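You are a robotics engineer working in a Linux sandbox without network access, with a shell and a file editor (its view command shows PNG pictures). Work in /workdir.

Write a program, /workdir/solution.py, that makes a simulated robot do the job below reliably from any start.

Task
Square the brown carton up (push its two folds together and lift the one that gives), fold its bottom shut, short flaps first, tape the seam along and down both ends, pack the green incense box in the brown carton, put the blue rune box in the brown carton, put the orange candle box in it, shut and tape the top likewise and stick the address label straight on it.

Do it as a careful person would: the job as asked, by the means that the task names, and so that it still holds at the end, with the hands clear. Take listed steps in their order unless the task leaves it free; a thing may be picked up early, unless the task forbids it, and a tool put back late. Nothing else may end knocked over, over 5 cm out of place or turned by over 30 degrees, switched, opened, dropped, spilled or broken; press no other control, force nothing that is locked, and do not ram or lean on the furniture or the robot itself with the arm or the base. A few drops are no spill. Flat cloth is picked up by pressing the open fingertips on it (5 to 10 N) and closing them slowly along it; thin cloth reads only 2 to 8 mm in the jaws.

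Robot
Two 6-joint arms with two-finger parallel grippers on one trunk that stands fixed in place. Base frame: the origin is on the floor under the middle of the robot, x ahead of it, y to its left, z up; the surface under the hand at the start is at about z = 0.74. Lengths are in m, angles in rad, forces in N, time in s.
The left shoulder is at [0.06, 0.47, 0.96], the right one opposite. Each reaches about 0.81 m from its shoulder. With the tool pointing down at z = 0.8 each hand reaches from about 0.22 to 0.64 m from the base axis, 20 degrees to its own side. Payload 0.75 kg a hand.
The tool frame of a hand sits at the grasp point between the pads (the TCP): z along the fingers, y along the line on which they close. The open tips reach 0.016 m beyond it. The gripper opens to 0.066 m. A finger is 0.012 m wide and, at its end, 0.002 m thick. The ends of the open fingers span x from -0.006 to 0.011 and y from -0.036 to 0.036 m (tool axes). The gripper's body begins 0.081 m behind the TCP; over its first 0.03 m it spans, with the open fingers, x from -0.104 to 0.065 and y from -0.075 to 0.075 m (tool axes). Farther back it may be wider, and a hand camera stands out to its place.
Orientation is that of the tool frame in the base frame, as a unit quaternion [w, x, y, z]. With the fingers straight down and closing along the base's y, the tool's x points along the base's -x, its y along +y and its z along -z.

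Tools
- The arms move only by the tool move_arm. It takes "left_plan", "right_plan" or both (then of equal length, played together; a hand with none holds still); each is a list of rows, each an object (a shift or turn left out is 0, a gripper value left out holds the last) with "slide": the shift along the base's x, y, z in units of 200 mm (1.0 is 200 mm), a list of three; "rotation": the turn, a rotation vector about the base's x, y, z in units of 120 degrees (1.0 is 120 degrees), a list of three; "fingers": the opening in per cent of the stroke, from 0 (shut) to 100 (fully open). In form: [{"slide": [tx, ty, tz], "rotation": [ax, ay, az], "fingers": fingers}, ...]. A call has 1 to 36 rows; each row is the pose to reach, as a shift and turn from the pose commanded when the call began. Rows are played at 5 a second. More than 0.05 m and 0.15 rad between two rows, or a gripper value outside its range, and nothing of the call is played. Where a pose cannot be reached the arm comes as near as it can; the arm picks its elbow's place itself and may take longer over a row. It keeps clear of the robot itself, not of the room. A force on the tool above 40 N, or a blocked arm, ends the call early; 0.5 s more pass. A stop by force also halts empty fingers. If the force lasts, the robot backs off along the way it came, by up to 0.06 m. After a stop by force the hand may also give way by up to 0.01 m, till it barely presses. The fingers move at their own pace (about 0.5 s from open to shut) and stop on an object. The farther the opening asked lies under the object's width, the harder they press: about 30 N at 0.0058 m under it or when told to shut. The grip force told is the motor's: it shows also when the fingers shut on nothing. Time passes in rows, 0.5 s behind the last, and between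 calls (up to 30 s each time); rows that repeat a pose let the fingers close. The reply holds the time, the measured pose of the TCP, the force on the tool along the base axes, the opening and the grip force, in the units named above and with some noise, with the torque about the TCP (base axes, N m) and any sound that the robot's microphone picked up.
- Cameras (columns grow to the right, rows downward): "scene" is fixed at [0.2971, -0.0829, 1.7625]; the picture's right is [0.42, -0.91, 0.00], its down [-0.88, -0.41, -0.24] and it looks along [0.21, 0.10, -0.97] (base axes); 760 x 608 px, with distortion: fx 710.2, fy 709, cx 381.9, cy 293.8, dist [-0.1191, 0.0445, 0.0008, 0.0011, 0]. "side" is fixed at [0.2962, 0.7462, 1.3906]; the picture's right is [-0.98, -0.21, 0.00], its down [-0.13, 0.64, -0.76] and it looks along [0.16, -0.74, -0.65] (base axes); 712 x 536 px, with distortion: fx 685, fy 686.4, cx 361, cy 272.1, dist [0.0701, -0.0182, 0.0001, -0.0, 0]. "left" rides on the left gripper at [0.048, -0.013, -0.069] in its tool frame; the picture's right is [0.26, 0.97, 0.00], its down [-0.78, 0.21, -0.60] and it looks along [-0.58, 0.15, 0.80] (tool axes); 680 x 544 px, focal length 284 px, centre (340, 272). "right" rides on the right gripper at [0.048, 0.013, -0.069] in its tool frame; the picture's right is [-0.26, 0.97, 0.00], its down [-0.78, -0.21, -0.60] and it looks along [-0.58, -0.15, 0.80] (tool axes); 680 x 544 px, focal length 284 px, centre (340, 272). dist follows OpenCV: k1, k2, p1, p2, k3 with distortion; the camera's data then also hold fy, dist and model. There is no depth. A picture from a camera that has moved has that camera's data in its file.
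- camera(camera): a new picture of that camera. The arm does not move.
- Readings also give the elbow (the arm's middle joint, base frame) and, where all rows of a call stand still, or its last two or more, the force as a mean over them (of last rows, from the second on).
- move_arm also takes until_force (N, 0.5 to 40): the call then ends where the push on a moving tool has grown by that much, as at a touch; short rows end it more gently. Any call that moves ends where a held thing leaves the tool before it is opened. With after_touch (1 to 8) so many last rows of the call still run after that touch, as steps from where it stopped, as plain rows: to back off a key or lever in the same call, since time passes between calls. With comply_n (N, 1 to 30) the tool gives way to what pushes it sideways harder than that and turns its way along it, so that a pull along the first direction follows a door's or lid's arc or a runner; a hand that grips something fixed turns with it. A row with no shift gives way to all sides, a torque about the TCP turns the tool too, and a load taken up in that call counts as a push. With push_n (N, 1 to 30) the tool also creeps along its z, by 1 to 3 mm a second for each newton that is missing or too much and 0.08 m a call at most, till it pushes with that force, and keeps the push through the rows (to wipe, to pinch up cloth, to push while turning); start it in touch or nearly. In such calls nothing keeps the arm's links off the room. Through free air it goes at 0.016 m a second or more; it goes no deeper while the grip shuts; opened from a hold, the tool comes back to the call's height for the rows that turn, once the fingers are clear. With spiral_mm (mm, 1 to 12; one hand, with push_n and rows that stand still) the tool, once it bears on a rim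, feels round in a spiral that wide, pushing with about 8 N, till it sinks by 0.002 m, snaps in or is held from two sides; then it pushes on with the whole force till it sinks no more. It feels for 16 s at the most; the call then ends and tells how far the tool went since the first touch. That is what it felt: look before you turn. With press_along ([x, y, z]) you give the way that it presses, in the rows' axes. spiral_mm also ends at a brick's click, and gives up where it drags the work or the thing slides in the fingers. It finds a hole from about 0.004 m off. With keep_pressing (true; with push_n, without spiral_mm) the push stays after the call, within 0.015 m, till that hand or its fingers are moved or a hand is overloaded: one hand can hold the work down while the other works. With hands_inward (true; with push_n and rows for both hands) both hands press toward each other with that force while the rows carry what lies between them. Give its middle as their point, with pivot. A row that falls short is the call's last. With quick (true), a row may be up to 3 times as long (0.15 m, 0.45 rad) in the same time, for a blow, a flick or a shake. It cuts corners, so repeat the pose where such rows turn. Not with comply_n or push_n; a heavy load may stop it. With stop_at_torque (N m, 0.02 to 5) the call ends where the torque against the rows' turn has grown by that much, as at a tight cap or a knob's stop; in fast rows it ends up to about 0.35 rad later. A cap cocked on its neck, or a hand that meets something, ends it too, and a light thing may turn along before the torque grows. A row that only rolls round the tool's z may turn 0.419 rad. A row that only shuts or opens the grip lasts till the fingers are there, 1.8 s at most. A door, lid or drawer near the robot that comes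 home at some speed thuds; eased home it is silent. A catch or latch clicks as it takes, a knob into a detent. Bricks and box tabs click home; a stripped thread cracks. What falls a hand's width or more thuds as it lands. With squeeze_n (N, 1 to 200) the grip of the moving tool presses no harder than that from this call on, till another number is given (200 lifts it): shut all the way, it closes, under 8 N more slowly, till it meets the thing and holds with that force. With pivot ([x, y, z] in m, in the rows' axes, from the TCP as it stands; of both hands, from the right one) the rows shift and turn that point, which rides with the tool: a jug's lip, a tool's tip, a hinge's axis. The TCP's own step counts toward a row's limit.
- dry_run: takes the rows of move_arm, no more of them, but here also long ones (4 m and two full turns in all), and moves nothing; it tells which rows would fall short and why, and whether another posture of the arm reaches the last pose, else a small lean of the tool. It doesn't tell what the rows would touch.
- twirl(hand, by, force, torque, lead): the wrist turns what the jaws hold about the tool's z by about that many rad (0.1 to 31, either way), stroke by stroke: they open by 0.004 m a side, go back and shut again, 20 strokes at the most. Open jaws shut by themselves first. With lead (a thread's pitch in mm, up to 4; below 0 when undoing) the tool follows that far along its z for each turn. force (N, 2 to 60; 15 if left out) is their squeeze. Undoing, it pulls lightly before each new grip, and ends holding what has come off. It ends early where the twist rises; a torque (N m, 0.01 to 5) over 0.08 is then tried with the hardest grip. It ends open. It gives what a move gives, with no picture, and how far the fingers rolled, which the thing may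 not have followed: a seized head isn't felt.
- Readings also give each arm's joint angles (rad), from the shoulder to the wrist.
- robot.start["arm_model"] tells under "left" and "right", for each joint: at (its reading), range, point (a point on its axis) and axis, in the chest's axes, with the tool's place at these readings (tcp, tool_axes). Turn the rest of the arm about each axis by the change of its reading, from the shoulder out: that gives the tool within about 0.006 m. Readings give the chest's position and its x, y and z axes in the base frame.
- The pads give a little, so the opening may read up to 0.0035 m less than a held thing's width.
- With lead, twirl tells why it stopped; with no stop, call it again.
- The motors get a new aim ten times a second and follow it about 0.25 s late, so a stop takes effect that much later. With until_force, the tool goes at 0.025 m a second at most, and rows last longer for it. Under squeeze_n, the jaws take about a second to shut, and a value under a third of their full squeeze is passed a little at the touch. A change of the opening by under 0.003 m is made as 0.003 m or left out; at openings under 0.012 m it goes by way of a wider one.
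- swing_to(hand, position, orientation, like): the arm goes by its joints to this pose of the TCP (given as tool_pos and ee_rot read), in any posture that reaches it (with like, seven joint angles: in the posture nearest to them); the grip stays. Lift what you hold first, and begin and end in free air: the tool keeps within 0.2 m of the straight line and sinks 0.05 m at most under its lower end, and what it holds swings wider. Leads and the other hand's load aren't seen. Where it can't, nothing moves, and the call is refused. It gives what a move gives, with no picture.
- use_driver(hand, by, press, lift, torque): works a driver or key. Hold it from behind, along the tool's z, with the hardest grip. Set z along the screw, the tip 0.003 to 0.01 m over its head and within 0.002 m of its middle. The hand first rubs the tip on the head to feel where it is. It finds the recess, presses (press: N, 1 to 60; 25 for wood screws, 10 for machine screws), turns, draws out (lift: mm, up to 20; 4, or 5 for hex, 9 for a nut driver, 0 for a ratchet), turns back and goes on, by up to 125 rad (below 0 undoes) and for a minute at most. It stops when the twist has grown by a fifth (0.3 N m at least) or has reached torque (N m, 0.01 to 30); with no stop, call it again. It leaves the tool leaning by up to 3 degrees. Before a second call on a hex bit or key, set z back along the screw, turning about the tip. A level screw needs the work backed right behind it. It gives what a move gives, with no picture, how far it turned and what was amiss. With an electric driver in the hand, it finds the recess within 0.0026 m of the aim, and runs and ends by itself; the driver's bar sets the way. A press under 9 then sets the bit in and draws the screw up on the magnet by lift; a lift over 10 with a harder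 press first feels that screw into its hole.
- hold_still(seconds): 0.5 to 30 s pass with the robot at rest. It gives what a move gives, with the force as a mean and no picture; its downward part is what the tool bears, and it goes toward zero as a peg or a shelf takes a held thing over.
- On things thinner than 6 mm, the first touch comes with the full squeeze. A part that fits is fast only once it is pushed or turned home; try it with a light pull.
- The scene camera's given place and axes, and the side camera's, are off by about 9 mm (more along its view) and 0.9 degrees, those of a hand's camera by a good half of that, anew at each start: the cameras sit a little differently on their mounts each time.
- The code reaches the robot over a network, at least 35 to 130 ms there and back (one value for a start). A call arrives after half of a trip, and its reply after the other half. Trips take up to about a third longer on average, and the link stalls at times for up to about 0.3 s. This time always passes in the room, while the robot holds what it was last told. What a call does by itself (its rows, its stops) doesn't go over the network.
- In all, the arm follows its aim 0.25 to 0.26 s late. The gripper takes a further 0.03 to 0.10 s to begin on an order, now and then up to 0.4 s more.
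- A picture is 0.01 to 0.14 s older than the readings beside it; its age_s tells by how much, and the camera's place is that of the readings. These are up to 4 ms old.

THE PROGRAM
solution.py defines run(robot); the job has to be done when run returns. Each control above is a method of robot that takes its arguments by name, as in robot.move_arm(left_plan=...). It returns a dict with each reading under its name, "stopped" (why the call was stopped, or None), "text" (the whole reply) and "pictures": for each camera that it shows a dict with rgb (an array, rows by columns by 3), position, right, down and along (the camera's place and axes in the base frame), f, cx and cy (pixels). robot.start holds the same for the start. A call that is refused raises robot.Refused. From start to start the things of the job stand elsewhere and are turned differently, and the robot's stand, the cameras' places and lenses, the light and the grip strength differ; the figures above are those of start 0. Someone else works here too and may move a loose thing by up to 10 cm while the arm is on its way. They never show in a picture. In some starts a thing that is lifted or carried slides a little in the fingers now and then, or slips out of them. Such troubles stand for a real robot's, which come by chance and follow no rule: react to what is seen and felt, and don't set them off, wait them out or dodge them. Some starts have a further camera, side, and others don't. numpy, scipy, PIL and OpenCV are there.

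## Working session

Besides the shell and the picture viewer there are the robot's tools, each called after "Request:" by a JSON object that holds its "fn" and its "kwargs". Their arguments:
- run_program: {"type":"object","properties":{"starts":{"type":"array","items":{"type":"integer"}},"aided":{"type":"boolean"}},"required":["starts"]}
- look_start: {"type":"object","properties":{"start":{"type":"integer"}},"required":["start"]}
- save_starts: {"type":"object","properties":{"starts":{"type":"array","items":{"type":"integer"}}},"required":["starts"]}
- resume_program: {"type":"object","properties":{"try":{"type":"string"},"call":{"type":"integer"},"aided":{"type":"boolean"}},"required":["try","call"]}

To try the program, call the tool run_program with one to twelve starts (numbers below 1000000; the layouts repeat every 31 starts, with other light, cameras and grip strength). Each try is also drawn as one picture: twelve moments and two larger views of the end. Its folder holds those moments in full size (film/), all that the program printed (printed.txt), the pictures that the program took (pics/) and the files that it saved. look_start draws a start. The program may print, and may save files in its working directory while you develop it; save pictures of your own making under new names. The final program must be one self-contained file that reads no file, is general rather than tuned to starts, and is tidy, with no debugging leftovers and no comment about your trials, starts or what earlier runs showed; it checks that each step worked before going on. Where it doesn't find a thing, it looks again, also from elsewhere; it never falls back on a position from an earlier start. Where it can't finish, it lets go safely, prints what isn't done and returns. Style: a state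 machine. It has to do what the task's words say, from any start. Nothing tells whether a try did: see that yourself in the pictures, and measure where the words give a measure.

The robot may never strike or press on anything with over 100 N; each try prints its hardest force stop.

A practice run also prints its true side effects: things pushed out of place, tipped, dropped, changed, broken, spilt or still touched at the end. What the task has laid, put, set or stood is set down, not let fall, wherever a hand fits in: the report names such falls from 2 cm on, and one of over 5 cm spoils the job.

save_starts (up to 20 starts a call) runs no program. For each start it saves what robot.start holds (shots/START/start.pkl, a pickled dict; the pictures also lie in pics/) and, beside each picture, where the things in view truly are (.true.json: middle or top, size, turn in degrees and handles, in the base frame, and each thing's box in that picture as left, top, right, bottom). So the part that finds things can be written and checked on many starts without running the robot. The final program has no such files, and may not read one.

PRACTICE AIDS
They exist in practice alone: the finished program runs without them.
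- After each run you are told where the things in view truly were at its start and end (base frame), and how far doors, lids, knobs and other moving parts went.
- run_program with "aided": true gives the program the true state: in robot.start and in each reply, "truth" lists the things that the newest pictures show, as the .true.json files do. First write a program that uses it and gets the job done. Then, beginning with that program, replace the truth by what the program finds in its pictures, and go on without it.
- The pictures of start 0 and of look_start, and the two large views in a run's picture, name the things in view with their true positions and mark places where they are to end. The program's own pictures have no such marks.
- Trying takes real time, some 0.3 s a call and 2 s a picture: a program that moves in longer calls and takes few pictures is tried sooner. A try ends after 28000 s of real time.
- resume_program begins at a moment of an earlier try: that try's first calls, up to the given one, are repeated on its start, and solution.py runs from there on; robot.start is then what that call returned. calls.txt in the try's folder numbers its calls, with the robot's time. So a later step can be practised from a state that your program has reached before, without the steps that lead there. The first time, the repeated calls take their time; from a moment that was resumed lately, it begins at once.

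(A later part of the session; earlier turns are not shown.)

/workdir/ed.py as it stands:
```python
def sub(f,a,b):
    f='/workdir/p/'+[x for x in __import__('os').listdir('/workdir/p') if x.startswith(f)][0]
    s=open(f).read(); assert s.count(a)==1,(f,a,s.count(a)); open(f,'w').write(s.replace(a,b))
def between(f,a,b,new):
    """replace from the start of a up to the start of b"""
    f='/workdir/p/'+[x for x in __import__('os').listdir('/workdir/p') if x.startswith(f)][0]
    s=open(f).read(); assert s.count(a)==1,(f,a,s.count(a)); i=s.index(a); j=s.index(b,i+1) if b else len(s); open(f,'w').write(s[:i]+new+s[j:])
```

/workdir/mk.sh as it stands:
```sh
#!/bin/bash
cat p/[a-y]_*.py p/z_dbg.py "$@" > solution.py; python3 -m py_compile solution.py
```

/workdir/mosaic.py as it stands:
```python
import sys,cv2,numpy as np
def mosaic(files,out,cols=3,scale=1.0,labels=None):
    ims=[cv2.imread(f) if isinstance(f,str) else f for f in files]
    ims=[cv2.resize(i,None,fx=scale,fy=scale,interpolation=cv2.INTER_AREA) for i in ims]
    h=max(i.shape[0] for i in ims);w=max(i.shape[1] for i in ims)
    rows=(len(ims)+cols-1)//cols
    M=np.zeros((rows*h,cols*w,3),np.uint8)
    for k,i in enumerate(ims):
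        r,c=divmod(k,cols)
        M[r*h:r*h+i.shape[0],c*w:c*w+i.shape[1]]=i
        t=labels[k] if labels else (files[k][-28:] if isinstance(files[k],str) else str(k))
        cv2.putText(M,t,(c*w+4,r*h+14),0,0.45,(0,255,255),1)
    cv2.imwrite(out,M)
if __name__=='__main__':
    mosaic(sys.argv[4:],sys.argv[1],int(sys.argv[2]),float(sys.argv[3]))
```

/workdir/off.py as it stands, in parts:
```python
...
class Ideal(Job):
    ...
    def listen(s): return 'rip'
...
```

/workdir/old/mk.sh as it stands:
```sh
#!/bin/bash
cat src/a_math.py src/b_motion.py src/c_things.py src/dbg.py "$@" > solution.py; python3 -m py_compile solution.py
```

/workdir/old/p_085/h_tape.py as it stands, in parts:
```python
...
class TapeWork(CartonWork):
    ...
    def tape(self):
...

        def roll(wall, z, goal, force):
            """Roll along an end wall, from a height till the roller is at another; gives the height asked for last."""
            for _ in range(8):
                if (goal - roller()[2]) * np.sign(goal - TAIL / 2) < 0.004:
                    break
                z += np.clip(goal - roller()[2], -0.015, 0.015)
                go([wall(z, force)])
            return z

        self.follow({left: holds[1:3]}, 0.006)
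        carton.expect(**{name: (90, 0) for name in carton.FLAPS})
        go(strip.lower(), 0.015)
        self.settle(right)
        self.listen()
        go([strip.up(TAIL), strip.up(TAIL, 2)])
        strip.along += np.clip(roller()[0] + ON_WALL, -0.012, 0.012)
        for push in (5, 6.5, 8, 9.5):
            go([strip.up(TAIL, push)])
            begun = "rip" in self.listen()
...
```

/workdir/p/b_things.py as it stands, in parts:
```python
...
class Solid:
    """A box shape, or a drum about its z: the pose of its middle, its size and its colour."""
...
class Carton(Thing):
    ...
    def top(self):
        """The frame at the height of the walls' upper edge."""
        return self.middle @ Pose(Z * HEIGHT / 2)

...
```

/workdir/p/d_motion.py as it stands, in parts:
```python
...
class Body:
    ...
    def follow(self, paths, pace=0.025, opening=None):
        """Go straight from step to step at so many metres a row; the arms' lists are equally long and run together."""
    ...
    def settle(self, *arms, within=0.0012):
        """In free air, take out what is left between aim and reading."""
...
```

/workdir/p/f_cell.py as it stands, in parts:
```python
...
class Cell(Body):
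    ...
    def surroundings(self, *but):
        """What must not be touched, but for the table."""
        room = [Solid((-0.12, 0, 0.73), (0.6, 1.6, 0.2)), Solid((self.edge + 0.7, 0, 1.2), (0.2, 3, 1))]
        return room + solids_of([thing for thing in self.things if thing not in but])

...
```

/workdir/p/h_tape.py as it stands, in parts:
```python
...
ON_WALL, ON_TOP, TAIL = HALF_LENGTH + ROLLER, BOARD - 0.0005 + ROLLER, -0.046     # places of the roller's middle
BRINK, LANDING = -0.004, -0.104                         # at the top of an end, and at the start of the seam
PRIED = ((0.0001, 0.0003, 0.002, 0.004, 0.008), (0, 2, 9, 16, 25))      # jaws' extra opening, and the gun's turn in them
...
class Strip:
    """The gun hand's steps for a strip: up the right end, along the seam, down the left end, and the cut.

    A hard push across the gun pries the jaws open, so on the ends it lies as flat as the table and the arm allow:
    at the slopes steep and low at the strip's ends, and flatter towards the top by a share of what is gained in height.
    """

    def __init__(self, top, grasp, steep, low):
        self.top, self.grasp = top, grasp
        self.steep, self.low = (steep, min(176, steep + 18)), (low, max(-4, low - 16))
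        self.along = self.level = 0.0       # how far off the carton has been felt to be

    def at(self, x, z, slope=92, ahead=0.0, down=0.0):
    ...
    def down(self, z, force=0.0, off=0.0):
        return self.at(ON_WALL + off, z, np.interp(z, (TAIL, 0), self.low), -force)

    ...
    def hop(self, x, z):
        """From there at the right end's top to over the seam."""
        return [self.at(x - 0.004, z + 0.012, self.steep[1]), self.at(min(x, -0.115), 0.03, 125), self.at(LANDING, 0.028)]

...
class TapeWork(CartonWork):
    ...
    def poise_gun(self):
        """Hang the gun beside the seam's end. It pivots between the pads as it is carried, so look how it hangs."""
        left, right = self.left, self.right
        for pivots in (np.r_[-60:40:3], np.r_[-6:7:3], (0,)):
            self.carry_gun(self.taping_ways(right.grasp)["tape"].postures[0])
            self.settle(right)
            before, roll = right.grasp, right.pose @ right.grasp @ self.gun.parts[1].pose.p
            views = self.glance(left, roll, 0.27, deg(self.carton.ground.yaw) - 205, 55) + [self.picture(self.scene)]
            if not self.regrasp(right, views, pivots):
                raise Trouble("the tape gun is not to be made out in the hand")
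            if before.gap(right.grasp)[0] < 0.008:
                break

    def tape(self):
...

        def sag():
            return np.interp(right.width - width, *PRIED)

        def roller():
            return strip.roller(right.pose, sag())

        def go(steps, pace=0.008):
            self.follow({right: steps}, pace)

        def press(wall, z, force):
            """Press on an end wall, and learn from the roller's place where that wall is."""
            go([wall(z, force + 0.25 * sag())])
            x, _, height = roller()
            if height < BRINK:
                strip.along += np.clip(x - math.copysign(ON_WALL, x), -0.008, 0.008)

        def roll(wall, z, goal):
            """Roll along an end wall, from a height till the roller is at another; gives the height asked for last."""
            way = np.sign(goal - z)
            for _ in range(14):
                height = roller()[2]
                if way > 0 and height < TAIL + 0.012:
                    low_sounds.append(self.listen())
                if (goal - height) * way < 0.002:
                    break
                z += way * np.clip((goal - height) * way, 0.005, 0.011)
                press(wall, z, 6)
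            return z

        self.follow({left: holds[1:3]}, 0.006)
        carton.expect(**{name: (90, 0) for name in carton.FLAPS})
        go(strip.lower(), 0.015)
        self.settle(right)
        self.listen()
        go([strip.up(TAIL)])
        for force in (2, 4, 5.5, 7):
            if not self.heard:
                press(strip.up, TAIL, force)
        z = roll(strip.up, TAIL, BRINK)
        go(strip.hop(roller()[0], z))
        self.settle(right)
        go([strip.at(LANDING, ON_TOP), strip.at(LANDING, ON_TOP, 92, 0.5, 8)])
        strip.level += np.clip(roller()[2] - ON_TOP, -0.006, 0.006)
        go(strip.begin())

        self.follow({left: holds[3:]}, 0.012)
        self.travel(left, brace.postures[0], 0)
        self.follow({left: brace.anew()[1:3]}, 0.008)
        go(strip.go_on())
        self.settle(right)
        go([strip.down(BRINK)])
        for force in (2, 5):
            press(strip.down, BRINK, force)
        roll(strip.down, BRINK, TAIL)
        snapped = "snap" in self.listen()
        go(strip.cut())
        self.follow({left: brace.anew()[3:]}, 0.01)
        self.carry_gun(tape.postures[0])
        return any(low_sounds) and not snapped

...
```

```bash
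cd /workdir; for d in runs/085_start81 runs/085_start42 runs/085_start67; do echo == $d; grep -E "TAPE|GUN|^    " $d/log.txt | sed -E 's/ M \(.*//' | cut -c1-520; done
```

```text
== runs/085_start81
182 TAKE_GUN cf0.85 w24.1
    73 c(-1,-2) w21.8 est(-143,1,-45) true(-139,-4,-40) 0 r
    76 c(-1,-2) w21.8 est(-130,-0,-53) true(-127,-6,-47) 0 r
    79 c(-1,-2) w21.8 est(-126,1,-50) true(-127,-3,-45) 0 
    68 c(-1,-2) w21.8 est(-126,1,-39) true(-126,-3,-35) 0 r
    68 c(-1,-2) w21.8 est(-126,2,-24) true(-127,-4,-18) 0 
    68 c(-1,-2) w21.8 est(-126,2,-9) true(-126,-2,-5) 0 r
    68 c(-1,-2) w21.8 est(-112,0,6) true(-113,-1,13) -0 r
    85 c(-2,-2) w21.8 est(-106,1,23) true(-99,5,22) -2 snaprsnapr
    88 c(-2,-2) w21.8 est(-108,-0,16) true(-103,0,14) -2 r
    90 c(-2,-2) w21.8 est(-12,1,22) true(-6,2,21) -2 rr
    95 c(-2,-3) w21.8 est(142,-2,3) true(129,-2,-4) -1 rrrr
    97 c(-2,-3) w21.8 est(138,1,-10) true(127,2,-20) -2 r
    99 c(-2,-3) w21.8 est(126,0,-6) true(126,1,-15) -2 r
    68 c(-2,-3) w21.8 est(125,-0,-19) true(127,-1,-28) -1 
    68 c(-2,-3) w21.8 est(124,-1,-38) true(127,-1,-48) -2 r
    68 c(-2,-3) w21.8 est(124,-1,-49) true(126,-1,-59) -1 
    2 c(-2,-3) w23.8 est(194,1,59) true(213,2,52) -10 snap
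195 TAPE rg0.50/-5(-5,1,3) rg0.58/-5(-8,4,-1) cf0.79 FLAWED
257 INSPECT_TAPE #################0.56 #####0.65
    73 c(-7,-2) w21.8 est(-139,-3,-44) true(-134,-8,-34) -1 r
    76 c(-7,-2) w21.8 est(-132,-0,-50) true(-126,-5,-43) -0 r
    79 c(-7,-2) w21.8 est(-126,1,-48) true(-126,-5,-40) -0 
    68 c(-7,-2) w21.8 est(-126,1,-39) true(-127,-4,-32) -1 r
    68 c(-7,-2) w21.8 est(-126,2,-23) true(-127,-4,-16) -0 r
    68 c(-7,-2) w21.8 est(-126,2,-9) true(-126,-2,-1) -0 
    68 c(-7,-2) w21.8 est(-108,-0,7) true(-108,-5,15) -1 r
    85 c(-7,-2) w21.8 est(-110,2,24) true(-99,3,25) -2 snaprsnapr
    88 c(-7,-2) w21.8 est(-109,1,13) true(-100,0,14) -2 
    90 c(-7,-2) w21.8 est(-10,1,23) true(-2,-0,22) -2 rrr
    95 c(-7,-2) w21.8 est(140,-2,3) true(137,-3,-6) -1 rrrr
    97 c(-7,-2) w21.8 est(128,0,-10) true(127,-3,-20) -1 
    99 c(-7,-2) w21.8 est(126,0,-7) true(126,-1,-18) -1 r
    68 c(-7,-2) w21.8 est(125,1,-24) true(127,0,-36) -1 
    68 c(-7,-2) w21.8 est(124,0,-36) true(126,1,-46) -1 r
    68 c(-7,-2) w22.9 est(123,-2,-67) true(126,-1,-75) -5 
    2 c(-7,-2) w23.9 est(197,-0,58) true(212,1,55) -11 snap
260 TAPE rg0.55/-6(-8,3,0) rg0.57/-6(-7,5,-0) cf0.79 FLAWED
317 INSPECT_TAPE #################0.45 #####0.62
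    73 c(-7,-2) w21.8 est(-143,-0,-46) true(-136,-3,-36) -0 r
    76 c(-7,-2) w21.8 est(-134,-1,-52) true(-126,-3,-44) 0 r
    79 c(-7,-2) w21.8 est(-126,-1,-50) true(-126,-4,-44) 1 
    68 c(-7,-2) w21.8 est(-126,-1,-41) true(-126,-2,-34) 0 r
    68 c(-7,-2) w21.8 est(-126,1,-26) true(-127,-4,-19) 0 
    68 c(-7,-2) w21.8 est(-126,0,-11) true(-126,-2,-2) -0 r
    68 c(-7,-2) w21.8 est(-110,-3,7) true(-110,-4,14) 0 r
    85 c(-7,-2) w21.8 est(-108,0,22) true(-100,2,22) -1 snaprsnapr
    88 c(-7,-2) w21.8 est(-107,2,14) true(-99,3,14) -1 r
    90 c(-7,-2) w21.8 est(-9,2,23) true(-1,4,22) -1 rr
    95 c(-7,-2) w21.8 est(138,2,1) true(133,-0,-7) 0 rrrrrr
    97 c(-7,-2) w21.8 est(131,-1,-11) true(127,-0,-22) -1 r
    99 c(-7,-2) w21.8 est(126,-0,-8) true(126,0,-18) -1 
    68 c(-7,-2) w21.8 est(125,1,-26) true(126,1,-35) -0 
    68 c(-7,-2) w21.8 est(124,1,-38) true(127,1,-51) -1 r
    68 c(-7,-2) w22.5 est(124,-0,-62) true(127,1,-68) -3 
    2 c(-8,-3) w23.9 est(195,1,57) true(211,3,54) -10 snap
320 TAPE rg0.54/-6(-11,4,1) cf0.78 FLAWED
370 INSPECT_TAPE #################0.49 #####0.65
373 PUT_GUN tr0.91
637 TAKE_GUN cf0.85 w23.0
    73 c(-2,-3) w21.8 est(-142,-0,-49) true(-138,-4,-41) -1 
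    76 c(-2,-3) w21.8 est(-129,0,-51) true(-125,-3,-43) -1 
    79 c(-2,-3) w21.8 est(-124,1,-49) true(-126,-3,-46) 1 r
    68 c(-2,-3) w23.0 est(-124,1,-48) true(-126,-2,-46) 6 
    68 c(-2,-3) w23.8 est(-124,2,-43) true(-126,-3,-41) 8 
    68 c(-2,-3) w23.8 est(-124,1,-28) true(-126,-3,-27) 9 r
    68 c(-2,-3) w23.8 est(-124,3,-18) true(-126,-1,-18) 9 r
    68 c(-2,-3) w23.8 est(-121,3,3) true(-122,-0,4) 9 
    85 c(-2,-3) w21.8 est(-108,1,24) true(-107,4,25) -0 r
    88 c(-2,-3) w21.8 est(-107,2,13) true(-104,7,15) -1 
    90 c(-2,-3) w21.8 est(-11,1,24) true(-9,6,23) -0 rr
    95 c(-2,-3) w21.8 est(143,-2,1) true(141,-0,-7) -1 rrr
    97 c(-2,-3) w21.8 est(129,2,-10) true(126,6,-18) -1 
    99 c(-2,-3) w22.0 est(125,1,-8) true(126,6,-19) -2 r
    68 c(-2,-3) w23.8 est(123,-2,-45) true(127,0,-54) -9 rsnapr
    68 c(-2,-3) w23.6 est(122,-3,-47) true(125,-0,-57) -9 
    2 c(-2,-3) w22.3 est(179,4,62) true(186,3,55) -4 snap
653 TAPE rg0.62/-0(-4,-1,-1) rg0.61/-0(-4,1,-2) cf0.88 FLAWED
714 INSPECT_TAPE #################0.50 #####0.45
    73 c(-7,-4) w21.8 est(-141,-1,-50) true(-135,-4,-48) 1 
    76 c(-7,-3) w21.8 est(-133,-2,-50) true(-125,-5,-46) 1 
    79 c(-7,-3) w22.1 est(-127,-1,-53) true(-126,-5,-48) 2 r
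    68 c(-7,-3) w23.2 est(-124,1,-48) true(-126,-2,-49) 7 
    68 c(-7,-3) w23.8 est(-124,1,-42) true(-126,-5,-45) 10 
    68 c(-7,-3) w23.8 est(-124,2,-27) true(-126,-4,-30) 10 r
    68 c(-7,-3) w23.9 est(-125,2,-17) true(-126,-3,-17) 10 
    68 c(-7,-3) w23.9 est(-125,2,-2) true(-126,-1,-3) 10 r
    85 c(-7,-3) w21.8 est(-106,1,28) true(-107,-0,25) 1 
    88 c(-7,-3) w21.8 est(-106,-0,18) true(-106,-4,14) 1 r
    90 c(-7,-3) w21.8 est(-13,1,23) true(-12,-2,22) 1 rr
    95 c(-7,-3) w21.8 est(140,-0,-0) true(135,-0,-3) 0 rrrr
    97 c(-7,-3) w21.8 est(131,1,-8) true(127,1,-13) -1 r
    99 c(-7,-3) w22.1 est(127,0,-10) true(127,2,-14) -2 
    68 c(-7,-3) w23.8 est(123,-4,-44) true(127,-6,-52) -9 rsnapr
    68 c(-7,-3) w23.9 est(121,-5,-49) true(128,-6,-59) -10 
    2 c(-7,-3) w23.9 est(196,1,60) true(208,2,57) -10 snap
717 TAPE rg0.61/0(-7,1,-2) cf0.74 FLAWED
== runs/085_start42
194 TAKE_GUN cf0.93 w21.6
    73 c(-7,4) w21.8 est(-140,-1,-48) true(-146,2,-48) 1 rr
    76 c(-7,4) w21.8 est(-122,-1,-57) true(-126,3,-56) 1 
    79 c(-7,4) w21.8 est(-126,-1,-57) true(-127,3,-57) 1 
    79 c(-7,4) w21.8 est(-126,-1,-57) true(-126,3,-56) 1 
    79 c(-7,4) w21.8 est(-126,-1,-58) true(-126,3,-56) 1 
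    79 c(-7,5) w21.8 est(-125,-0,-57) true(-126,4,-55) 1 
    68 c(-6,4) w21.8 est(-125,0,-44) true(-126,5,-41) 1 r
    68 c(-6,5) w21.8 est(-124,0,-30) true(-126,3,-28) 1 r
    68 c(-6,4) w21.8 est(-124,1,-14) true(-126,4,-13) 1 r
    68 c(-6,4) w21.8 est(-124,2,-3) true(-126,4,-2) 1 
    85 c(-6,4) w21.8 est(-111,-2,22) true(-95,6,27) -1 snaprsnaprsnapr
    88 c(-6,4) w21.8 est(-111,3,11) true(-96,9,15) -1 r
    90 c(-6,4) w21.8 est(-15,-0,22) true(1,6,22) -1 rr
    95 c(-6,4) w21.6 est(141,-0,4) true(150,4,-7) -0 rrrr
    97 c(-6,4) w21.6 est(117,-4,-11) true(126,1,-21) -0 r
    99 c(-7,5) w21.8 est(125,-2,-13) true(126,1,-23) -1 
    68 c(-7,5) w21.6 est(124,-1,-23) true(127,3,-36) -1 
    68 c(-7,5) w21.6 est(123,-2,-36) true(126,2,-48) -1 r
    68 c(-7,5) w21.8 est(124,-2,-52) true(127,2,-63) -2 
    2 c(-7,5) w22.6 est(186,1,61) true(187,-2,60) -4 snap
207 TAPE rg0.70/13(-5,1,-2) rg0.55/12(-2,1,-3) cf0.89 FLAWED
271 INSPECT_TAPE #################0.58 #####0.51
    73 c(-10,5) w21.8 est(-142,-0,-48) true(-143,-0,-49) 2 rr
    76 c(-10,5) w21.8 est(-126,-0,-59) true(-127,2,-59) 2 
    79 c(-10,5) w21.8 est(-126,-1,-58) true(-127,2,-58) 2 
    79 c(-10,5) w21.8 est(-126,-0,-58) true(-127,2,-59) 2 
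    79 c(-10,5) w21.8 est(-125,0,-57) true(-127,2,-59) 2 
    79 c(-10,5) w21.8 est(-126,0,-57) true(-127,2,-58) 2 
    68 c(-10,5) w21.8 est(-125,0,-45) true(-126,4,-46) 2 r
    68 c(-10,5) w21.8 est(-125,1,-32) true(-127,4,-32) 2 
    68 c(-10,5) w21.8 est(-125,1,-18) true(-126,3,-19) 2 
    68 c(-10,5) w21.8 est(-124,1,-2) true(-126,4,-4) 2 r
    85 c(-10,5) w21.6 est(-106,1,22) true(-98,4,25) -0 snaprsnaprsnapr
    88 c(-10,5) w21.6 est(-106,1,12) true(-99,4,15) 0 
    90 c(-10,5) w21.6 est(-10,1,23) true(-1,3,23) -0 rrr
    95 c(-10,5) w21.6 est(143,-1,1) true(149,-3,-7) 1 rrrr
    97 c(-10,5) w21.6 est(119,-2,-10) true(127,-1,-20) 0 r
    99 c(-10,5) w21.6 est(126,-1,-10) true(127,-1,-19) 0 
    68 c(-10,5) w21.8 est(125,-0,-24) true(127,1,-31) -0 
    68 c(-10,5) w21.6 est(124,-2,-33) true(126,1,-43) -0 r
    68 c(-10,5) w21.8 est(124,-3,-50) true(127,2,-57) -0 
    2 c(-10,5) w23.7 est(199,2,60) true(203,3,61) -8 snap
274 TAPE rg0.72/11(-4,4,-3) cf0.84 FLAWED
328 INSPECT_TAPE #################0.60 #####0.54
    73 c(-12,5) w21.8 est(-140,-1,-48) true(-139,-0,-59) 4 
    76 c(-12,5) w21.8 est(-128,0,-51) true(-126,1,-59) 3 
    79 c(-12,5) w21.8 est(-126,1,-51) true(-126,3,-59) 4 
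    79 c(-12,5) w21.8 est(-126,1,-51) true(-126,3,-59) 4 
    79 c(-12,5) w21.8 est(-126,1,-51) true(-127,1,-60) 4 
    79 c(-12,5) w21.8 est(-126,1,-50) true(-127,1,-59) 4 
    68 c(-12,5) w21.8 est(-125,2,-38) true(-126,3,-48) 4 r
    68 c(-12,5) w21.8 est(-126,2,-24) true(-126,4,-33) 4 
    68 c(-12,5) w21.8 est(-125,2,-10) true(-126,2,-18) 4 
    68 c(-12,5) w21.8 est(-125,1,-3) true(-126,4,-12) 4 r
    85 c(-12,5) w21.8 est(-107,1,25) true(-101,1,26) 1 snaprsnaprsnapr
    88 c(-12,5) w21.6 est(-108,1,14) true(-104,2,15) 1 r
    90 c(-12,5) w21.6 est(-11,3,19) true(-6,4,20) 1 rr
    95 c(-12,5) w21.6 est(143,-1,2) true(148,-1,0) 2 rrr
    97 c(-12,5) w21.6 est(121,-3,-9) true(126,-4,-13) 2 r
    99 c(-12,5) w21.6 est(126,-2,-7) true(127,-2,-13) 1 
    68 c(-12,5) w21.8 est(125,-1,-21) true(126,0,-26) 1 r
    68 c(-12,5) w21.8 est(124,-1,-35) true(126,4,-41) 1 
    68 c(-12,5) w21.8 est(123,-2,-50) true(127,6,-57) 1 
    2 c(-12,5) w23.9 est(195,1,58) true(200,4,62) -8 snap
331 TAPE rg0.67/11(-3,2,-2) cf0.84 FLAWED
385 INSPECT_TAPE #################0.61 #####0.55
388 PUT_GUN tr0.82
688 TAKE_GUN cf0.93 w21.6
703 TAPE TROUBLE #714 the tape gun is not to be made out in the hand ['seal', 'tape', 'poise_gun'] rg0.33/15(-2,3,16) last0.93
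720 TAPE TROUBLE #725 the tape gun is not to be made out in the hand ['seal', 'tape', 'poise_gun'] rg0.41/15(-1,5,13) last0.92
731 TAPE TROUBLE #738 the tape gun is not to be made out in the hand ['seal', 'tape', 'poise_gun'] rg0.36/15(-1,6,14) last0.93
744 PUT_GUN tr0.83
760 TAKE_GUN cf0.93 w21.6
== runs/085_start67
176 TAKE_GUN cf0.86 w21.8
    73 c(-5,1) w22.3 est(-142,-1,-57) true(-141,-2,-53) 2 
    76 c(-5,1) w21.8 est(-126,-0,-53) true(-126,-4,-51) 0 
    79 c(-5,1) w21.8 est(-126,-0,-53) true(-126,-4,-53) 1 
    79 c(-5,1) w21.8 est(-126,-0,-53) true(-127,-3,-53) 1 
    79 c(-5,1) w21.8 est(-126,-0,-53) true(-126,-2,-53) 1 
    79 c(-5,1) w21.8 est(-126,0,-53) true(-126,-2,-53) 1 
    68 c(-4,2) w21.8 est(-125,0,-39) true(-126,-2,-40) 1 r
    68 c(-4,2) w22.8 est(-124,1,-42) true(-126,-2,-39) 4 
    68 c(-4,2) w23.8 est(-122,2,-38) true(-127,-1,-38) 9 
    68 c(-4,2) w24.1 est(-121,2,-27) true(-126,-1,-28) 10 r
    68 c(-4,2) w24.1 est(-121,2,-11) true(-127,-2,-14) 10 r
    68 c(-4,2) w24.6 est(-120,2,-7) true(-126,-1,-9) 11 
    68 c(-4,2) w24.8 est(-119,2,-4) true(-126,-1,-7) 12 
    85 c(-4,2) w21.8 est(-108,-1,24) true(-108,-8,27) -0 rr
    88 c(-4,2) w21.8 est(-107,2,12) true(-105,-3,15) -0 
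    90 c(-4,2) w21.8 est(-11,-1,23) true(-12,-6,23) -0 rr
    95 c(-4,2) w21.8 est(142,-0,1) true(142,-4,-1) -0 rrr
    97 c(-4,2) w21.8 est(126,-1,-8) true(127,-5,-13) -1 r
    99 c(-4,2) w21.8 est(126,-1,-8) true(127,-5,-13) -1 
    68 c(-5,2) w21.8 est(125,-0,-18) true(126,-3,-22) -1 r
    68 c(-5,2) w21.8 est(125,-2,-34) true(126,-3,-38) -1 r
    68 c(-5,2) w21.8 est(124,-3,-46) true(126,-4,-51) -1 
    2 c(-5,2) w24.2 est(198,2,59) true(207,-2,62) -11 snap
191 TAPE rg0.72/12(-3,1,-1) rg0.55/11(-4,1,-1) cf0.85 FLAWED
259 INSPECT_TAPE #################0.61 #####0.57
    73 c(-8,-0) w21.8 est(-141,-0,-44) true(-139,2,-41) 0 r
    76 c(-8,-0) w21.8 est(-130,-1,-53) true(-126,1,-50) 0 
    79 c(-8,-0) w21.8 est(-126,-1,-52) true(-126,1,-50) 0 
    79 c(-8,-0) w21.8 est(-126,-1,-52) true(-126,0,-49) 0 
    79 c(-8,-0) w21.8 est(-126,-0,-52) true(-126,1,-49) 0 
    79 c(-8,-0) w21.8 est(-126,-0,-52) true(-126,1,-51) 1 
    68 c(-8,-0) w22.4 est(-125,1,-52) true(-126,0,-48) 3 
    68 c(-8,-0) w23.2 est(-124,2,-49) true(-126,1,-50) 7 snapr
    68 c(-8,-0) w24.4 est(-121,2,-46) true(-126,2,-47) 11 
    68 c(-8,-0) w25.3 est(-118,2,-43) true(-126,1,-46) 14 
    68 c(-8,-0) w25.8 est(-117,3,-32) true(-126,2,-34) 15 r
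    68 c(-8,-0) w26.0 est(-116,3,-20) true(-126,-0,-23) 16 
    68 c(-8,-0) w26.0 est(-116,2,-4) true(-126,0,-7) 16 r
    85 c(-8,-0) w21.8 est(-108,-1,23) true(-109,-4,25) 0 r
    88 c(-8,-0) w21.8 est(-109,1,13) true(-109,-0,14) 0 r
    90 c(-8,-0) w22.0 est(-12,1,22) true(0,-1,18) -2 snap
    95 c(-8,-0) w21.8 est(142,-1,2) true(134,2,-1) -1 rrrrrrr
    97 c(-8,-0) w21.8 est(133,1,-10) true(127,3,-15) -1 r
    99 c(-8,-0) w21.8 est(126,0,-7) true(126,4,-12) -1 
    68 c(-8,-0) w21.8 est(125,-2,-20) true(126,2,-26) -2 r
    68 c(-8,-0) w23.5 est(123,-4,-57) true(126,-6,-60) -7 
    2 c(-8,-0) w24.5 est(204,1,57) true(218,-3,55) -12 snap
262 TAPE rg0.72/10(-4,2,-1) rg0.54/10(-1,3,-1) cf0.83 FLAWED
324 INSPECT_TAPE #################0.63 #####0.61
    73 c(-8,-1) w23.4 est(-141,1,-69) true(-136,2,-71) 8 r
    76 c(-8,-1) w23.4 est(-131,-1,-75) true(-126,-0,-76) 7 
    79 c(-8,-1) w23.4 est(-126,0,-74) true(-126,1,-77) 8 
    79 c(-8,-1) w23.4 est(-126,0,-74) true(-126,3,-77) 8 
    79 c(-8,-1) w23.4 est(-126,0,-74) true(-126,3,-77) 8 
    79 c(-8,-1) w23.4 est(-126,0,-74) true(-126,3,-77) 8 
    68 c(-8,-1) w24.4 est(-124,2,-74) true(-126,3,-74) 10 
    68 c(-8,-1) w25.3 est(-121,3,-70) true(-126,3,-76) 14 
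    68 c(-8,-1) w26.5 est(-117,3,-71) true(-127,2,-75) 18 
    68 c(-8,-1) w27.2 est(-115,3,-64) true(-126,1,-66) 19 
    68 c(-8,-1) w27.2 est(-114,3,-49) true(-126,2,-52) 19 
    68 c(-8,-1) w27.4 est(-113,3,-37) true(-126,2,-38) 19 snapr
    68 c(-8,-1) w27.7 est(-113,4,-25) true(-126,3,-25) 20 
    68 c(-8,-1) w27.7 est(-112,3,-12) true(-126,3,-13) 20 r
    85 c(-8,-1) w21.8 est(-107,0,24) true(-109,-4,22) 1 snap
    88 c(-9,-1) w21.8 est(-108,-1,17) true(-109,-3,14) 0 r
    90 c(-9,-1) w21.8 est(-11,0,23) true(-12,-3,22) 0 rr
    95 c(-9,-1) w21.8 est(142,-0,2) true(137,-3,4) -0 rrrrr
    97 c(-9,-1) w21.8 est(132,0,-10) true(127,-1,-10) -1 r
    99 c(-9,-1) w22.0 est(126,1,-11) true(127,-0,-10) -1 
    68 c(-9,-1) w22.4 est(125,-1,-29) true(127,-2,-26) -3 r
    68 c(-9,-1) w23.7 est(122,-4,-60) true(126,-4,-60) -8 
    2 c(-9,-1) w24.6 est(208,1,56) true(222,1,60) -12 snap
327 TAPE rg0.72/9(-4,2,-2) cf0.80 FLAWED
381 INSPECT_TAPE #################0.62 #####0.59
384 PUT_GUN tr0.87
```

```bash
cd /workdir; for d in runs/086_start42 runs/087_start93 runs/088_start93  runs/089_start93 runs/090_start93; do echo == $d; grep -E "TAPE|GUN|^    " $d/log.txt | sed -E 's/ M \(.*//; s/ c\([^)]*\)//' | cut -c1-620 | head -${N:-24} | paste -sd' ' | tr -s ' ' | cut -c1-1500; done
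```

```text
== runs/086_start42
 85 244 w21.6 true(-103,3,15) s3 t-1 90 90 85 245 w21.6 true(-102,4,15) s3 t-1 90 90 85 246 w21.6 true(-103,3,15) s3 t-1 90 90 85 247 w21.6 true(-103,2,16) s3 t-1 90 90 85 248 w21.6 true(-103,3,15) s3 t-1 90 90 85 249 w21.6 true(-102,2,15) s3 t-1 90 90 85 250 w21.6 true(-103,2,16) s3 t-0 90 90 85 251 w21.6 true(-102,1,15) s4 t1 90 90 85 252 w21.6 true(-102,3,18) s4 t0 90 90 85 253 w21.6 true(-101,4,23) s4 t0 90 90 85 254 w21.6 true(-101,4,28) s4 t0 90 90 85 255 w21.6 true(-99,1,28) s5 t0 90 90 85 256 w21.6 true(-96,3,23) s8 t1 90 90 85 257 w21.6 true(-94,2,27) s8 t-0 90 90 85 258 w21.6 true(-93,3,24) s10 t0 90 90 85 259 w21.6 true(-92,1,23) s12 t1 90 90 85 260 w21.6 true(-91,1,22) s13 t1 90 90 85 261 w21.6 true(-91,-0,22) s15 t1 90 90 85 262 w21.6 true(-90,0,22) s16 t0 90 90 85 263 w21.6 true(-90,-0,23) s18 t0 90 90 85 264 w21.6 true(-89,-1,20) s20 t1 90 90 85 265 w21.6 true(-88,0,22) s21 t0 90 90 85 266 w21.6 true(-88,1,19) s22 t1 90 90 85 267 w21.6 true(-88,-0,19) s24 t0 90 90 
== runs/087_start93
 (141, 30, 1) -140,-52 -126,-47r -126,-52Sr -125,-52/7 -125,-55/11 -125,-59/16 -126,-62/20 -125,-59/21 -126,-49/22Sr -127,-40/23 -126,-29/23r -126,-17/22 -127,-6/23r -93,25/17 -106,23 -105,14r -6,21rr 138,1rrrr 127,-14 127,-42/-13 127,-72/-22SrSr 211,53/-10S 673 TAPE rg0.65/11(-6,4,-3) rg0.59/11(-4,4,-1) cf0.97 FLAWED
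== runs/088_start93

== runs/089_start93
 (147, 30) -140,-45 -127,-55 -126,-54r -126,-55 -126,-66/6r -126,-67/11 -126,-67/18 -125,-62/22 -126,-54/24r -125,-36/23Sr -126,-28/23 -126,-20/23 -126,-10/23r -124,5/22 -108,22S -117,8r 9,20/-6rrS 127,-9 127,-49/-13 126,-31/-19 126,-23/-22 126,-15/-22 126,-15/-22 126,-16/-23 126,-20/-22 127,-31/-23 127,-42/-24 127,-50/-24 126,-55/-24 126,-55/-24 213,40/-11 673 TAPE rg0.65/11(-5,4,-3) rg0.60/11(-4,3,-3) cf0.96 FLAWED
== runs/090_start93
658 TAKE_GUN TROUBLE #674 stopped in row 23 (right hand): the arm was blocked; the commanded pose is now the measured one ['follow', 'play', 'check'] cf0.69 w23.0 last0.69 (147, 35) -139,-45 -126,-47 -127,-47 -126,-48r -126,-49/6 -127,-48/9 -126,-50/12 -126,-49/15 -126,-44/16 -127,-39/17 -127,-27/17r -127,-19/17 -127,-8/17r -107,16/14 -110,21 -120,7r 6,15rrS 127,-9rrrrr 126,-39/-8 127,-56/-15 128,-54/-17 128,-59/-17 214,42/-10S 691 TAPE rg0.69/-9(-3,1,-3) rg0.61/-9(-3,4,-2) cf0.94 FLAWED 756 INSPECT_TAPE #......#########.-0.01 .....-0.02 (147, 35) -134,-47 -127,-53 -126,-53 -127,-56/5 -125,-56/5 -127,-68/9r -126,-71/13 -127,-69/16 -126,-61/16 -127,-56/18r -127,-56/19 -127,-55/20 -127,-44/20Sr -127,-36/21r -127,-23/20 -126,-10/20r -127,-8/21 -127,-5/21 -111,17 -118,8r 4,15rr 126,0rrrrr 127,-45/-8 126,-62/-14 127,-61/-16 217,36/-10S 759 TAPE rg0.51/-7(-6,4,11) rg0.61/-8(-1,2,-2) rg0.57/-8(-1,3,-2) cf0.80 OK 832 INSPECT_TAPE ################.-0.00 .....-0.01 (147, 35) -127,-58/4r -126,-62/4 -126,-62/3 -126,-67/6 -126,-66/6r -126,-65/9 -126,-60/11r -126,-57/13 -126,-52/14 -126,-52/15 -126,-54/17 -126,-56/19 -127,-54/21 -127,-51/23 -127,-44/24Sr -127,-35/24r -126,-23/24 -127,-17/25r -126,-7 -127,-19 -125,-3/20r 1,15/4SrrS -23,14/10r -41,15/10 -57,13/9r -74,13/10r -91,12/13r 15,15Srr 835 TAPE rg0.53/-6(3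,2,13) cf0.78 FLAWED 898 INSPECT_TAPE ################.-0.01 ?????9.00
```

```bash
cd /workdir; cp -r p old/p_090; cat > e1.py <<'EOF'
from ed import *
between('h', '        def press(wall, z, force):', '        self.follow({left: holds[1:3]}, 0.006)', '''        def roll(wall, z, goal, force):
            """Meet an end wall at a height and roll along it to another; gives the height asked for last."""
            self.settle(right)
            go([wall(z), wall(z, 2)])
            x, way = roller()[0], np.sign(goal - z)
            strip.along += np.clip(x - math.copysign(ON_WALL, x), -0.012, 0.012)
            go([wall(z, force - 1)])
            for _ in range(14):
                height = roller()[2]
                if way > 0 and height < TAIL + 0.012:
                    low_sounds.append(self.listen())
                if (goal - height) * way < 0.002:
                    break
                z += way * np.clip((goal - height) * way, 0.005, 0.011)
                go([wall(z, force)])
            return z

''')
between('h', '        self.settle(right)\n        self.listen()\n', '        go(strip.hop(roller()[0], z))', '''        self.listen()
        z = roll(strip.up, TAIL, BRINK, 8)
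''')
between('h', '        self.settle(right)\n        go([strip.down(BRINK)])', '        snapped = ', '''        roll(strip.down, BRINK, TAIL, 7)
''')
sub('h', 'BRINK, LANDING = -0.004, -0.104 ', 'BRINK, LANDING = -0.004, -0.106 ')
sub('h', "at the slopes steep and low at the strip's ends, and flatter towards the top by a share of what is gained in height.", "at the slopes steep and low at the strip's ends, and flatter towards the top.")
sub('h', '''        def sag():
            return np.interp(right.width - width, *PRIED)

        def roller():
            return strip.roller(right.pose, sag())
''', '''        def roller():
            return strip.roller(right.pose, np.interp(right.width - width, *PRIED))
''')
sub('f', "        room = [Solid((-0.12, 0, 0.73), (0.6, 1.6, 0.2)), Solid((self.edge + 0.7, 0, 1.2), (0.2, 3, 1))]\n",
"""        room = [Solid((-0.12, 0, 0.73), (0.6, 1.6, 0.2)), Solid((self.edge + 0.7, 0, 1.2), (0.2, 3, 1)),
                Solid((0.5, -0.86, 1.2), (2, 0.2, 1))]
""")
EOF
python3 e1.py; sed -n '/def tape(self)/,/def tape_shows/p' p/h_tape.py; cat off.py; cat par.sh
```

```text
    def tape(self):
        """Lay one strip. It is sound if it rips off the roll low on the first end and does not snap from there to the cut."""
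        left, right, carton = self.left, self.right, self.carton
        self.poise_gun()
        tape, hold, brace = self.taping_ways(right.grasp).values()
        holds = self.come_to(carton, {left: hold}, STROKE)[left]
        strip, width = Strip(carton.top, right.grasp, *tape.option), right.width
        low_sounds = []

        def roller():
            return strip.roller(right.pose, np.interp(right.width - width, *PRIED))

        def go(steps, pace=0.008):
            self.follow({right: steps}, pace)

        def roll(wall, z, goal, force):
            """Meet an end wall at a height and roll along it to another; gives the height asked for last."""
            self.settle(right)
            go([wall(z), wall(z, 2)])
            x, way = roller()[0], np.sign(goal - z)
            strip.along += np.clip(x - math.copysign(ON_WALL, x), -0.012, 0.012)
            go([wall(z, force - 1)])
            for _ in range(14):
                height = roller()[2]
                if way > 0 and height < TAIL + 0.012:
                    low_sounds.append(self.listen())
                if (goal - height) * way < 0.002:
                    break
                z += way * np.clip((goal - height) * way, 0.005, 0.011)
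                go([wall(z, force)])
            return z

        self.follow({left: holds[1:3]}, 0.006)
        carton.expect(**{name: (90, 0) for name in carton.FLAPS})
        go(strip.lower(), 0.015)
        self.listen()
        z = roll(strip.up, TAIL, BRINK, 8)
        go(strip.hop(roller()[0], z))
        self.settle(right)
        go([strip.at(LANDING, ON_TOP), strip.at(LANDING, ON_TOP, 92, 0.5, 8)])
        strip.level += np.clip(roller()[2] - ON_TOP, -0.006, 0.006)
        go(strip.begin())

        self.follow({left: holds[3:]}, 0.012)
        self.travel(left, brace.postures[0], 0)
        self.follow({left: brace.anew()[1:3]}, 0.008)
        go(strip.go_on())
        roll(strip.down, BRINK, TAIL, 7)
        snapped = "snap" in self.listen()
        go(strip.cut())
        self.follow({left: brace.anew()[3:]}, 0.01)
        self.carry_gun(tape.postures[0])
        return any(low_sounds) and not snapped

    def tape_shows(self, views, line, aside):
"""offline feasibility: the job with ideal outcomes on the true layouts"""
exec(open('/workdir/core.py').read())
import traceback
def layout(n):
    f=f'/workdir/v/lay{n}.pkl'
    if not os.path.exists(f):
        s=shot(n); b=Cell(Still(s)); v=View(b.scene,s['pictures']['scene'],b.arms); e=table_edge(v); b.edge=e
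        ok=b.search(b.leaflet,[v],(e+0.47,0),0.15,np.radians(np.r_[-36:37:6])); g=b.leaflet.ground
        T=truth(n); P={}
        for th in b.boxes+[b.feeder,b.gun,b.carton]+b.trays:
            if TNAME.get(th.name,th.name) in T: th.put(true_ground(th,T))
            else:
                sh=b.search(th,[v],*(((b.feeder,b.gun)[b.trays.index(th)].centre,0.13) if th in b.trays else ((0.5,0),0.7))); print(n,'perceived',th.name,round(sh,2))
                if th is b.carton: b.orient_flat_carton(v)
            b.things.append(th); P[th.name]=(*th.ground.p[:2],th.ground.yaw)
        pickle.dump((e,g.p[0],g.p[1],g.yaw,ok,P,{k:x for k,x in s.items() if k!='pictures'}),open(f,'wb'))
    return pickle.load(open(f,'rb'))
TURN={'brown carton':180,'label feeder':90}; TNAME={'label feeder':'address label','tape gun':'red tape gun'}
def true_ground(th,T):
    g=tground(T[TNAME.get(th.name,th.name)],TURN.get(th.name,0))
    return g@Pose((0.141,-0.05,0)) if th.name=='tape gun' else g
START=shot(6)
class Ideal(Job):
    def __init__(s,n):
        s.lay=layout(n); super().__init__(Still(dict(s.lay[6],pictures=START['pictures']))); s.notes=[]; s.info=[]
        for a in s.arms: a.camera.mount=MOUNT[a.hand]
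    def sync(s,opening=None,arms=()):
        for a in s.arms: a.read=a.goal.copy()
        for a in arms:
            if opening is not None: a.width=max(opening,0.0035) if opening==0 else opening
    def swing(s,a,q,h=0): a.command(q); s.sync()
    def play(s,plans,opening=None,**k):
        for a,p in plans.items(): a.command(*p[-1])
        s.sync(opening,plans)
    def take(s,arm,thing,grasp,least): super().take(arm,thing,grasp,0); arm.width=least+0.007
    def feel(s,steps,h,p): return {a:0. for a in steps}
    def picture(s,c): return None
    def confirm(s,*a): pass
    def regrasp(s,*a): return 1
    def look_at_tape(s):
        s.watch(); return True,True
    def listen(s): return 'rip'
    def taping_ways(s,g):
        w=super().taping_ways(g); s.tw=(mm(s.footing.p[:2]),round(deg(s.footing.yaw)),[(x.option,round(x.ease,2),round(x.room*1e3)) for x in w.values()]); return w
    def tape(s): r=super().tape(); s.info.append(s.tw); return r
    def pass_through(s,a,ps,opening=None):
        if a.thing is s.gun:
            ends=[a.goal]+ps; R=a.fk(np.vstack([np.linspace(x,y,12) for x,y in zip(ends,ends[1:])])).R
            s.info.append('%.2f/%d'%(np.abs((np.cross(R@a.load[1],Z)*R[...,1]).sum(-1)).max()*5.9,len(ps)))
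        super().pass_through(a,ps,opening)
    def spot(s,t): return s.visit(s.arm_for(t),t.centre)
    def track(s,*a): return 1
    def label_on_feeder(s,v): return True
    def locate(s,*a,**k): return 1
    def watch(s,**angles):
        s.carton.expect(**angles); s.carton.expect(); n=[len(s.glance(a,s.carton.middle.p+Z*0.03,0.38,-75,38)) for a in s.arms if not a.thing]
        if 0 in n: s.notes.append('noview')
    def survey(s):
        e,x,y,yaw,ok,T,_=s.lay; s.edge=e; s.leaflet.put(flat_pose(x,y,yaw)); s.things=[s.leaflet]
        for th in s.boxes+[s.feeder,s.gun,s.carton]+s.trays: th.put(flat_pose(*T[th.name])); s.things.append(th)
    def plan(s,*a,**k):
        w=super().plan(*a,**k); s.ws.append((a[0].hand[0],w.option,round(w.ease,2),round(w.room*1e3))); return w
_bw=best_way; WHY=[]
def best_way(arm,make,options,room,*a,**k):
    w=_bw(arm,make,options,room,*a,**k)
    if w is None: WHY[:]=[arm,make,options,room]
    return w
_cl=clearance; LAST=[]
def clearance(*a): LAST[:]=a; return _cl(*a)
def culprit():
    (m,r),solids,touch_,other=(list(LAST)+[(),None])[:4] if len(LAST)==2 else (list(LAST)+[None])[:4]; best=(9,)
    for sol,f in [(x,0) for x in solids]+[(x,FINGERTIPS) for x in touch_]:
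        d=(sol.distance(m)-r); d[:,:f]=9; i,k=np.unravel_index(d.argmin(),d.shape)
        if d[i,k]<best[0]: best=(d[i,k],f'ball {k-28} vs {sol.colour} {sol.pose.p.round(2)} {d[i,k]*1e3:.0f}')
    return best[1]
def why(n=4):
    arm,make,options,room=WHY; out=[]
    for o in options:
        st=make(*o); poses=[x.pose for x in st[:1]+filled(st,[3]*len(st))]
        for b in(1,-1):
            q=arm.ik(poses,b); m=np.c_[q-RANGE[:,0],RANGE[:,1]-q,np.abs(q[:,4])-STRAIGHT_WRIST]; i,k=np.unravel_index(m.argmin(),m.shape); e=ease(q); r=room(q) if e>-0.3 else np.array([-1.])
            out.append((min(e,0.05)+min(r.min(),0.005)*10,f'   {o} bend {b} ease {e:.2f} at {i/3:.1f}/{len(st)} {"lo hi st".split()[k//6]}{k%6} room {r.min()*1e3:.0f} at {r.argmin()/3:.1f} '+(culprit() if e>-0.3 else '')))
    for x in sorted(out,reverse=True)[:n]: print(x[1])
_gw=Job.gun_way
def gun_way(s,*a):
    w=_gw(s,*a); s.gw=('gun',w.option,round(w.ease,2),round(w.room*1e3)); s.ws.append(s.gw); return w
Job.gun_way=gun_way
_b=Cell(Still(START)); MOUNT={a.hand:a.camera.mount for a in _b.arms}
def go(n,verbose=False,upto=None,job=None):
    j=job or Ideal(n); j.ws=[]; seq=[]; t0=time.process_time(); st=None
    try:
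        for i in range(40):
            st=j.due()
            if st is State.DONE or (upto and upto(j,st)): break
            j.ws=[]; WHY.clear(); t=time.process_time(); j.do(st); seq.append(st.name)
            if verbose: print(st.name,'%.1fs'%(time.process_time()-t),j.ws[-4:],j.notes); j.notes=[]
    except Trouble as e:
        tb=traceback.extract_tb(e.__traceback__); print(n,'FAIL',len(seq),st.name,e,[f.name+':'+str(f.lineno) for f in tb[2:]][-4:]); WHY and why(4 if verbose else 1); return j
    if not upto: print(n,st.name,len(seq),'%.0fs'%(time.process_time()-t0),set(j.notes))
    return j
if __name__=='__main__':
    ns=[int(x) for x in sys.argv[1:]]
    for n in ns: go(n,len(ns)==1)
#!/bin/bash
# par.sh script [layouts]: two processes
export OMP_NUM_THREADS=1 OPENBLAS_NUM_THREADS=1; s=$1; shift; a=(${@:-$(seq 0 30)}); e=(); o=()
for i in "${!a[@]}"; do (( i % 2 )) && o+=(${a[i]}) || e+=(${a[i]}); done
python3 $s ${e[@]} > v/o1.txt 2>&1 & python3 $s ${o[@]} > v/o2.txt 2>&1; wait; cat v/o1.txt v/o2.txt | cut -c1-${W:-230}
```

```bash
cd /workdir; ./mk.sh; cat > t40.py <<'EOF'
__name__='x'; exec(open('/workdir/off.py').read())
for n in map(int,sys.argv[1:]):
    j=go(n); print('    ',[(t[0],t[1],t[2][0][0]) for t in j.info if not isinstance(t,str)])
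EOF
time ./par.sh t40.py | paste - - | tr -s ' ' | sed 's/DONE//; s/set()//'
```

```text
Still running in the background as job /tmp/bash_jobs.1000/85bf0dbd3d59 (pid 21891).
```

```bash
cd /workdir; ls runs/085_start42/pics | awk -F_ '$1>=700 && $1<=716' | tr '\n' ' '; cat ck.py; sed -n 1,40p core.py
```

```text
700_left.json 700_left.png 701_right.json 701_right.png 702_scene.json 702_scene.png 705_left.json 705_left.png 707_right.json 707_right.png 708_scene.json 708_scene.png 712_left.json 712_left.png 713_right.json 713_right.png 714_scene.json 714_scene.png """load a checkpoint offline"""
exec(open('/workdir/core.py').read())
import io,__main__
def load(run,call):
    f=glob.glob(f'/workdir/runs/{run}*/ck_{call:04d}_*.pkl')[0]
    j=Job(Still(shot(6)))
    class U(pickle.Unpickler):
        def persistent_load(s,n): return j.robot if n=='robot' else globals()[n]
    n,d,T,S=U(open(f,'rb')).load(); j.__dict__.update(d); j.T=T; return j
def views_of(j,run,calls):
    """the pictures of these calls as views, with j's calibration"""
    d=glob.glob(f'/workdir/runs/{run}*')[0]; start,rec=pickle.load(open(d+'/rec.pkl','rb')); out=[]
    files=[f for f in sorted(glob.glob(d+'/pics/*.png'),key=lambda f:int(f.split('/')[-1].split('_')[0])) if '/000_' not in f]
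    base=min(int(os.path.basename(f)[3:7]) for f in glob.glob(d+'/ck_*.pkl')); n=sum(r[0]=='camera' and bool(r[2]) for r in rec); files=files[len(files)-n:]; k=0
    if 'left_tool_pos' in start:
        for a in j.arms: a.take(start)
    for i,(name,cam,r) in enumerate(rec[:max(calls)-base]):
        if 'left_tool_pos' in r:
            for a in j.arms: a.take(r)
        if name=='camera' and r:
            if base+i+1 in calls: v=View({'scene':j.scene,'side':Camera('side'),'left':j.left.camera,'right':j.right.camera}[cam],pic(files[k]),j.arms); v.truth={t['name']:t for t in r.get('truth',[])}; v.file=files[k]; out.append(v)
            k+=1
    return out
"""offline loader of the program's parts"""
import glob,json,pickle,sys,os,time
for _f in sorted(glob.glob('/workdir/p/[a-y]_*.py')): exec(compile(open(_f).read(),_f,'exec'))
from mosaic import mosaic
np.set_printoptions(precision=4, suppress=True, linewidth=170)
class Still:
    class Refused(Exception): pass
    def __init__(s,start): s.start=start
def shot(n): return pickle.load(open(f'/workdir/shots/{n}/start.pkl','rb'))
def truth(s):
    th={}
    for f in glob.glob(f'/workdir/shots/{s}/pics/*.true.json'):
        for t in json.load(open(f))['things']: th[t['name']]=t
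    return th
def draw(view,things,scale=1,reach=2,others=None):
    im=np.clip(view.rgb[...,::-1],0,255); im=(255*(im/255.)**0.8).astype('u1').copy()
    im=cv2.resize(im,None,fx=scale,fy=scale,interpolation=cv2.INTER_CUBIC)
    for t in things:
        o=Outline(view,t,solids_of(others or things,t)).match(reach)
        for p,c,r in zip(o.pixels,o.clarity,o.rim):
            cv2.circle(im,tuple(np.int32((p+0.5)*scale*8-4)),8,((0,255,0) if r else (255,255,0)) if c>0.5 else (0,0,255),-1,shift=3)
    return im
def pic(f):
    d=json.load(open(f[:-4]+'.json')); d['rgb']=cv2.imread(f)[...,::-1].copy()
    for k in('position','right','down','along','dist'):
        if k in d: d[k]=np.array(d[k],float)
    return d
def replay(d,cls=None,upto=10**9):
    start,rec=pickle.load(open(d+'/rec.pkl','rb'))[:2]; start=dict(start,pictures={c:pic(f'{d}/pics/000_{c}.png') for c in('left','right','scene')})
    b=(cls or Cell)(Still(start)); views=[]; files=[f for f in sorted(glob.glob(d+'/pics/*.png'),key=lambda f:int(f.split('/')[-1].split('_')[0])) if '/000_' not in f]; T={t['name']:t for t in start.get('truth',[])}
    for i,(name,cam,r) in enumerate(rec[:upto]):
        if 'left_tool_pos' in r:
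            for a in b.arms: a.take(r)
        if name=='camera':
            views.append(View({'scene':b.scene,'left':b.left.camera,'right':b.right.camera}[cam],pic(files[len(views)]),b.arms)); views[-1].call=i+1; views[-1].truth={t['name']:t for t in r.get('truth',[])}
        for t in r.get('truth',[]): T.setdefault(t['name'],t)
    return b,views,T
def tground(t,turn=0): return flat_pose(t['centre'][0],t['centre'][1],rad(t['yaw']+turn))
DATA=['runs/063_start6']+sorted(glob.glob('runs/064_*'))
def log(*a): pass
```

```bash
cd /workdir; cat /tmp/bash_jobs.1000/85bf0dbd3d59/rc 2>/dev/null; cat /tmp/bash_jobs.1000/85bf0dbd3d59/stdout /tmp/bash_jobs.1000/85bf0dbd3d59/stderr; echo ---; cat v/o1.txt v/o2.txt | cut -c1-200; ps aux | grep t40 | head
```

```text
---
0 DONE 34 65s set()
     [('(455,-70)', 124, (162, 2)), ('(455,-70)', 124, (147, 20))]
2 DONE 33 35s set()
     [('(455,-70)', 124, (172, 2)), ('(455,-70)', 124, (147, 20))]
4 DONE 34 45s set()
     [('(455,-70)', 124, (172, 2)), ('(455,-70)', 124, (147, 20))]
6 DONE 33 45s set()
     [('(455,-70)', 124, (162, 2)), ('(455,-70)', 124, (147, 20))]
8 DONE 34 47s set()
     [('(455,-70)', 124, (162, 2)), ('(475,-90)', 124, (147, 17))]
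10 DONE 34 58s set()
     [('(455,-70)', 124, (172, 2)), ('(455,-70)', 124, (147, 20))]
12 DONE 34 82s set()
     [('(455,-70)', 124, (172, 2)), ('(455,-70)', 124, (147, 20))]
14 DONE 34 49s set()
     [('(455,-70)', 124, (172, 2)), ('(455,-70)', 124, (147, 20))]
16 DONE 34 56s set()
     [('(455,-70)', 124, (172, 2)), ('(455,-70)', 124, (147, 20))]
18 DONE 34 82s set()
     [('(455,-70)', 124, (172, 2)), ('(455,-70)', 124, (147, 20))]
20 DONE 34 47s set()
     [('(455,-70)', 124, (162, 2)), ('(455,-70)', 124, (147, 20))]
22 DONE 34 59s set()
     [('(455,-70)', 124, (162, 2)), ('(455,-70)', 124, (147, 20))]
24 DONE 35 59s set()
     [('(455,-70)', 124, (162, 2)), ('(455,-70)', 124, (147, 20))]
26 FAIL 3 STAND no free way for the left arm ['come_to:82', 'approach:77', 'travel:47', 'route:123']
     []
28 DONE 34 54s set()
     [('(455,-70)', 124, (172, 2)), ('(455,-70)', 124, (147, 20))]
30 DONE 34 54s set()
     [('(455,-70)', 124, (172, 2)), ('(455,-70)', 124, (147, 20))]
agent    21897  0.0  0.1   5392  4136 ?        S    01:31   0:00 /bin/bash ./par.sh t40.py
agent    22060  0.0  0.0   4320  2616 ?        S    01:49   0:00 grep t40
```

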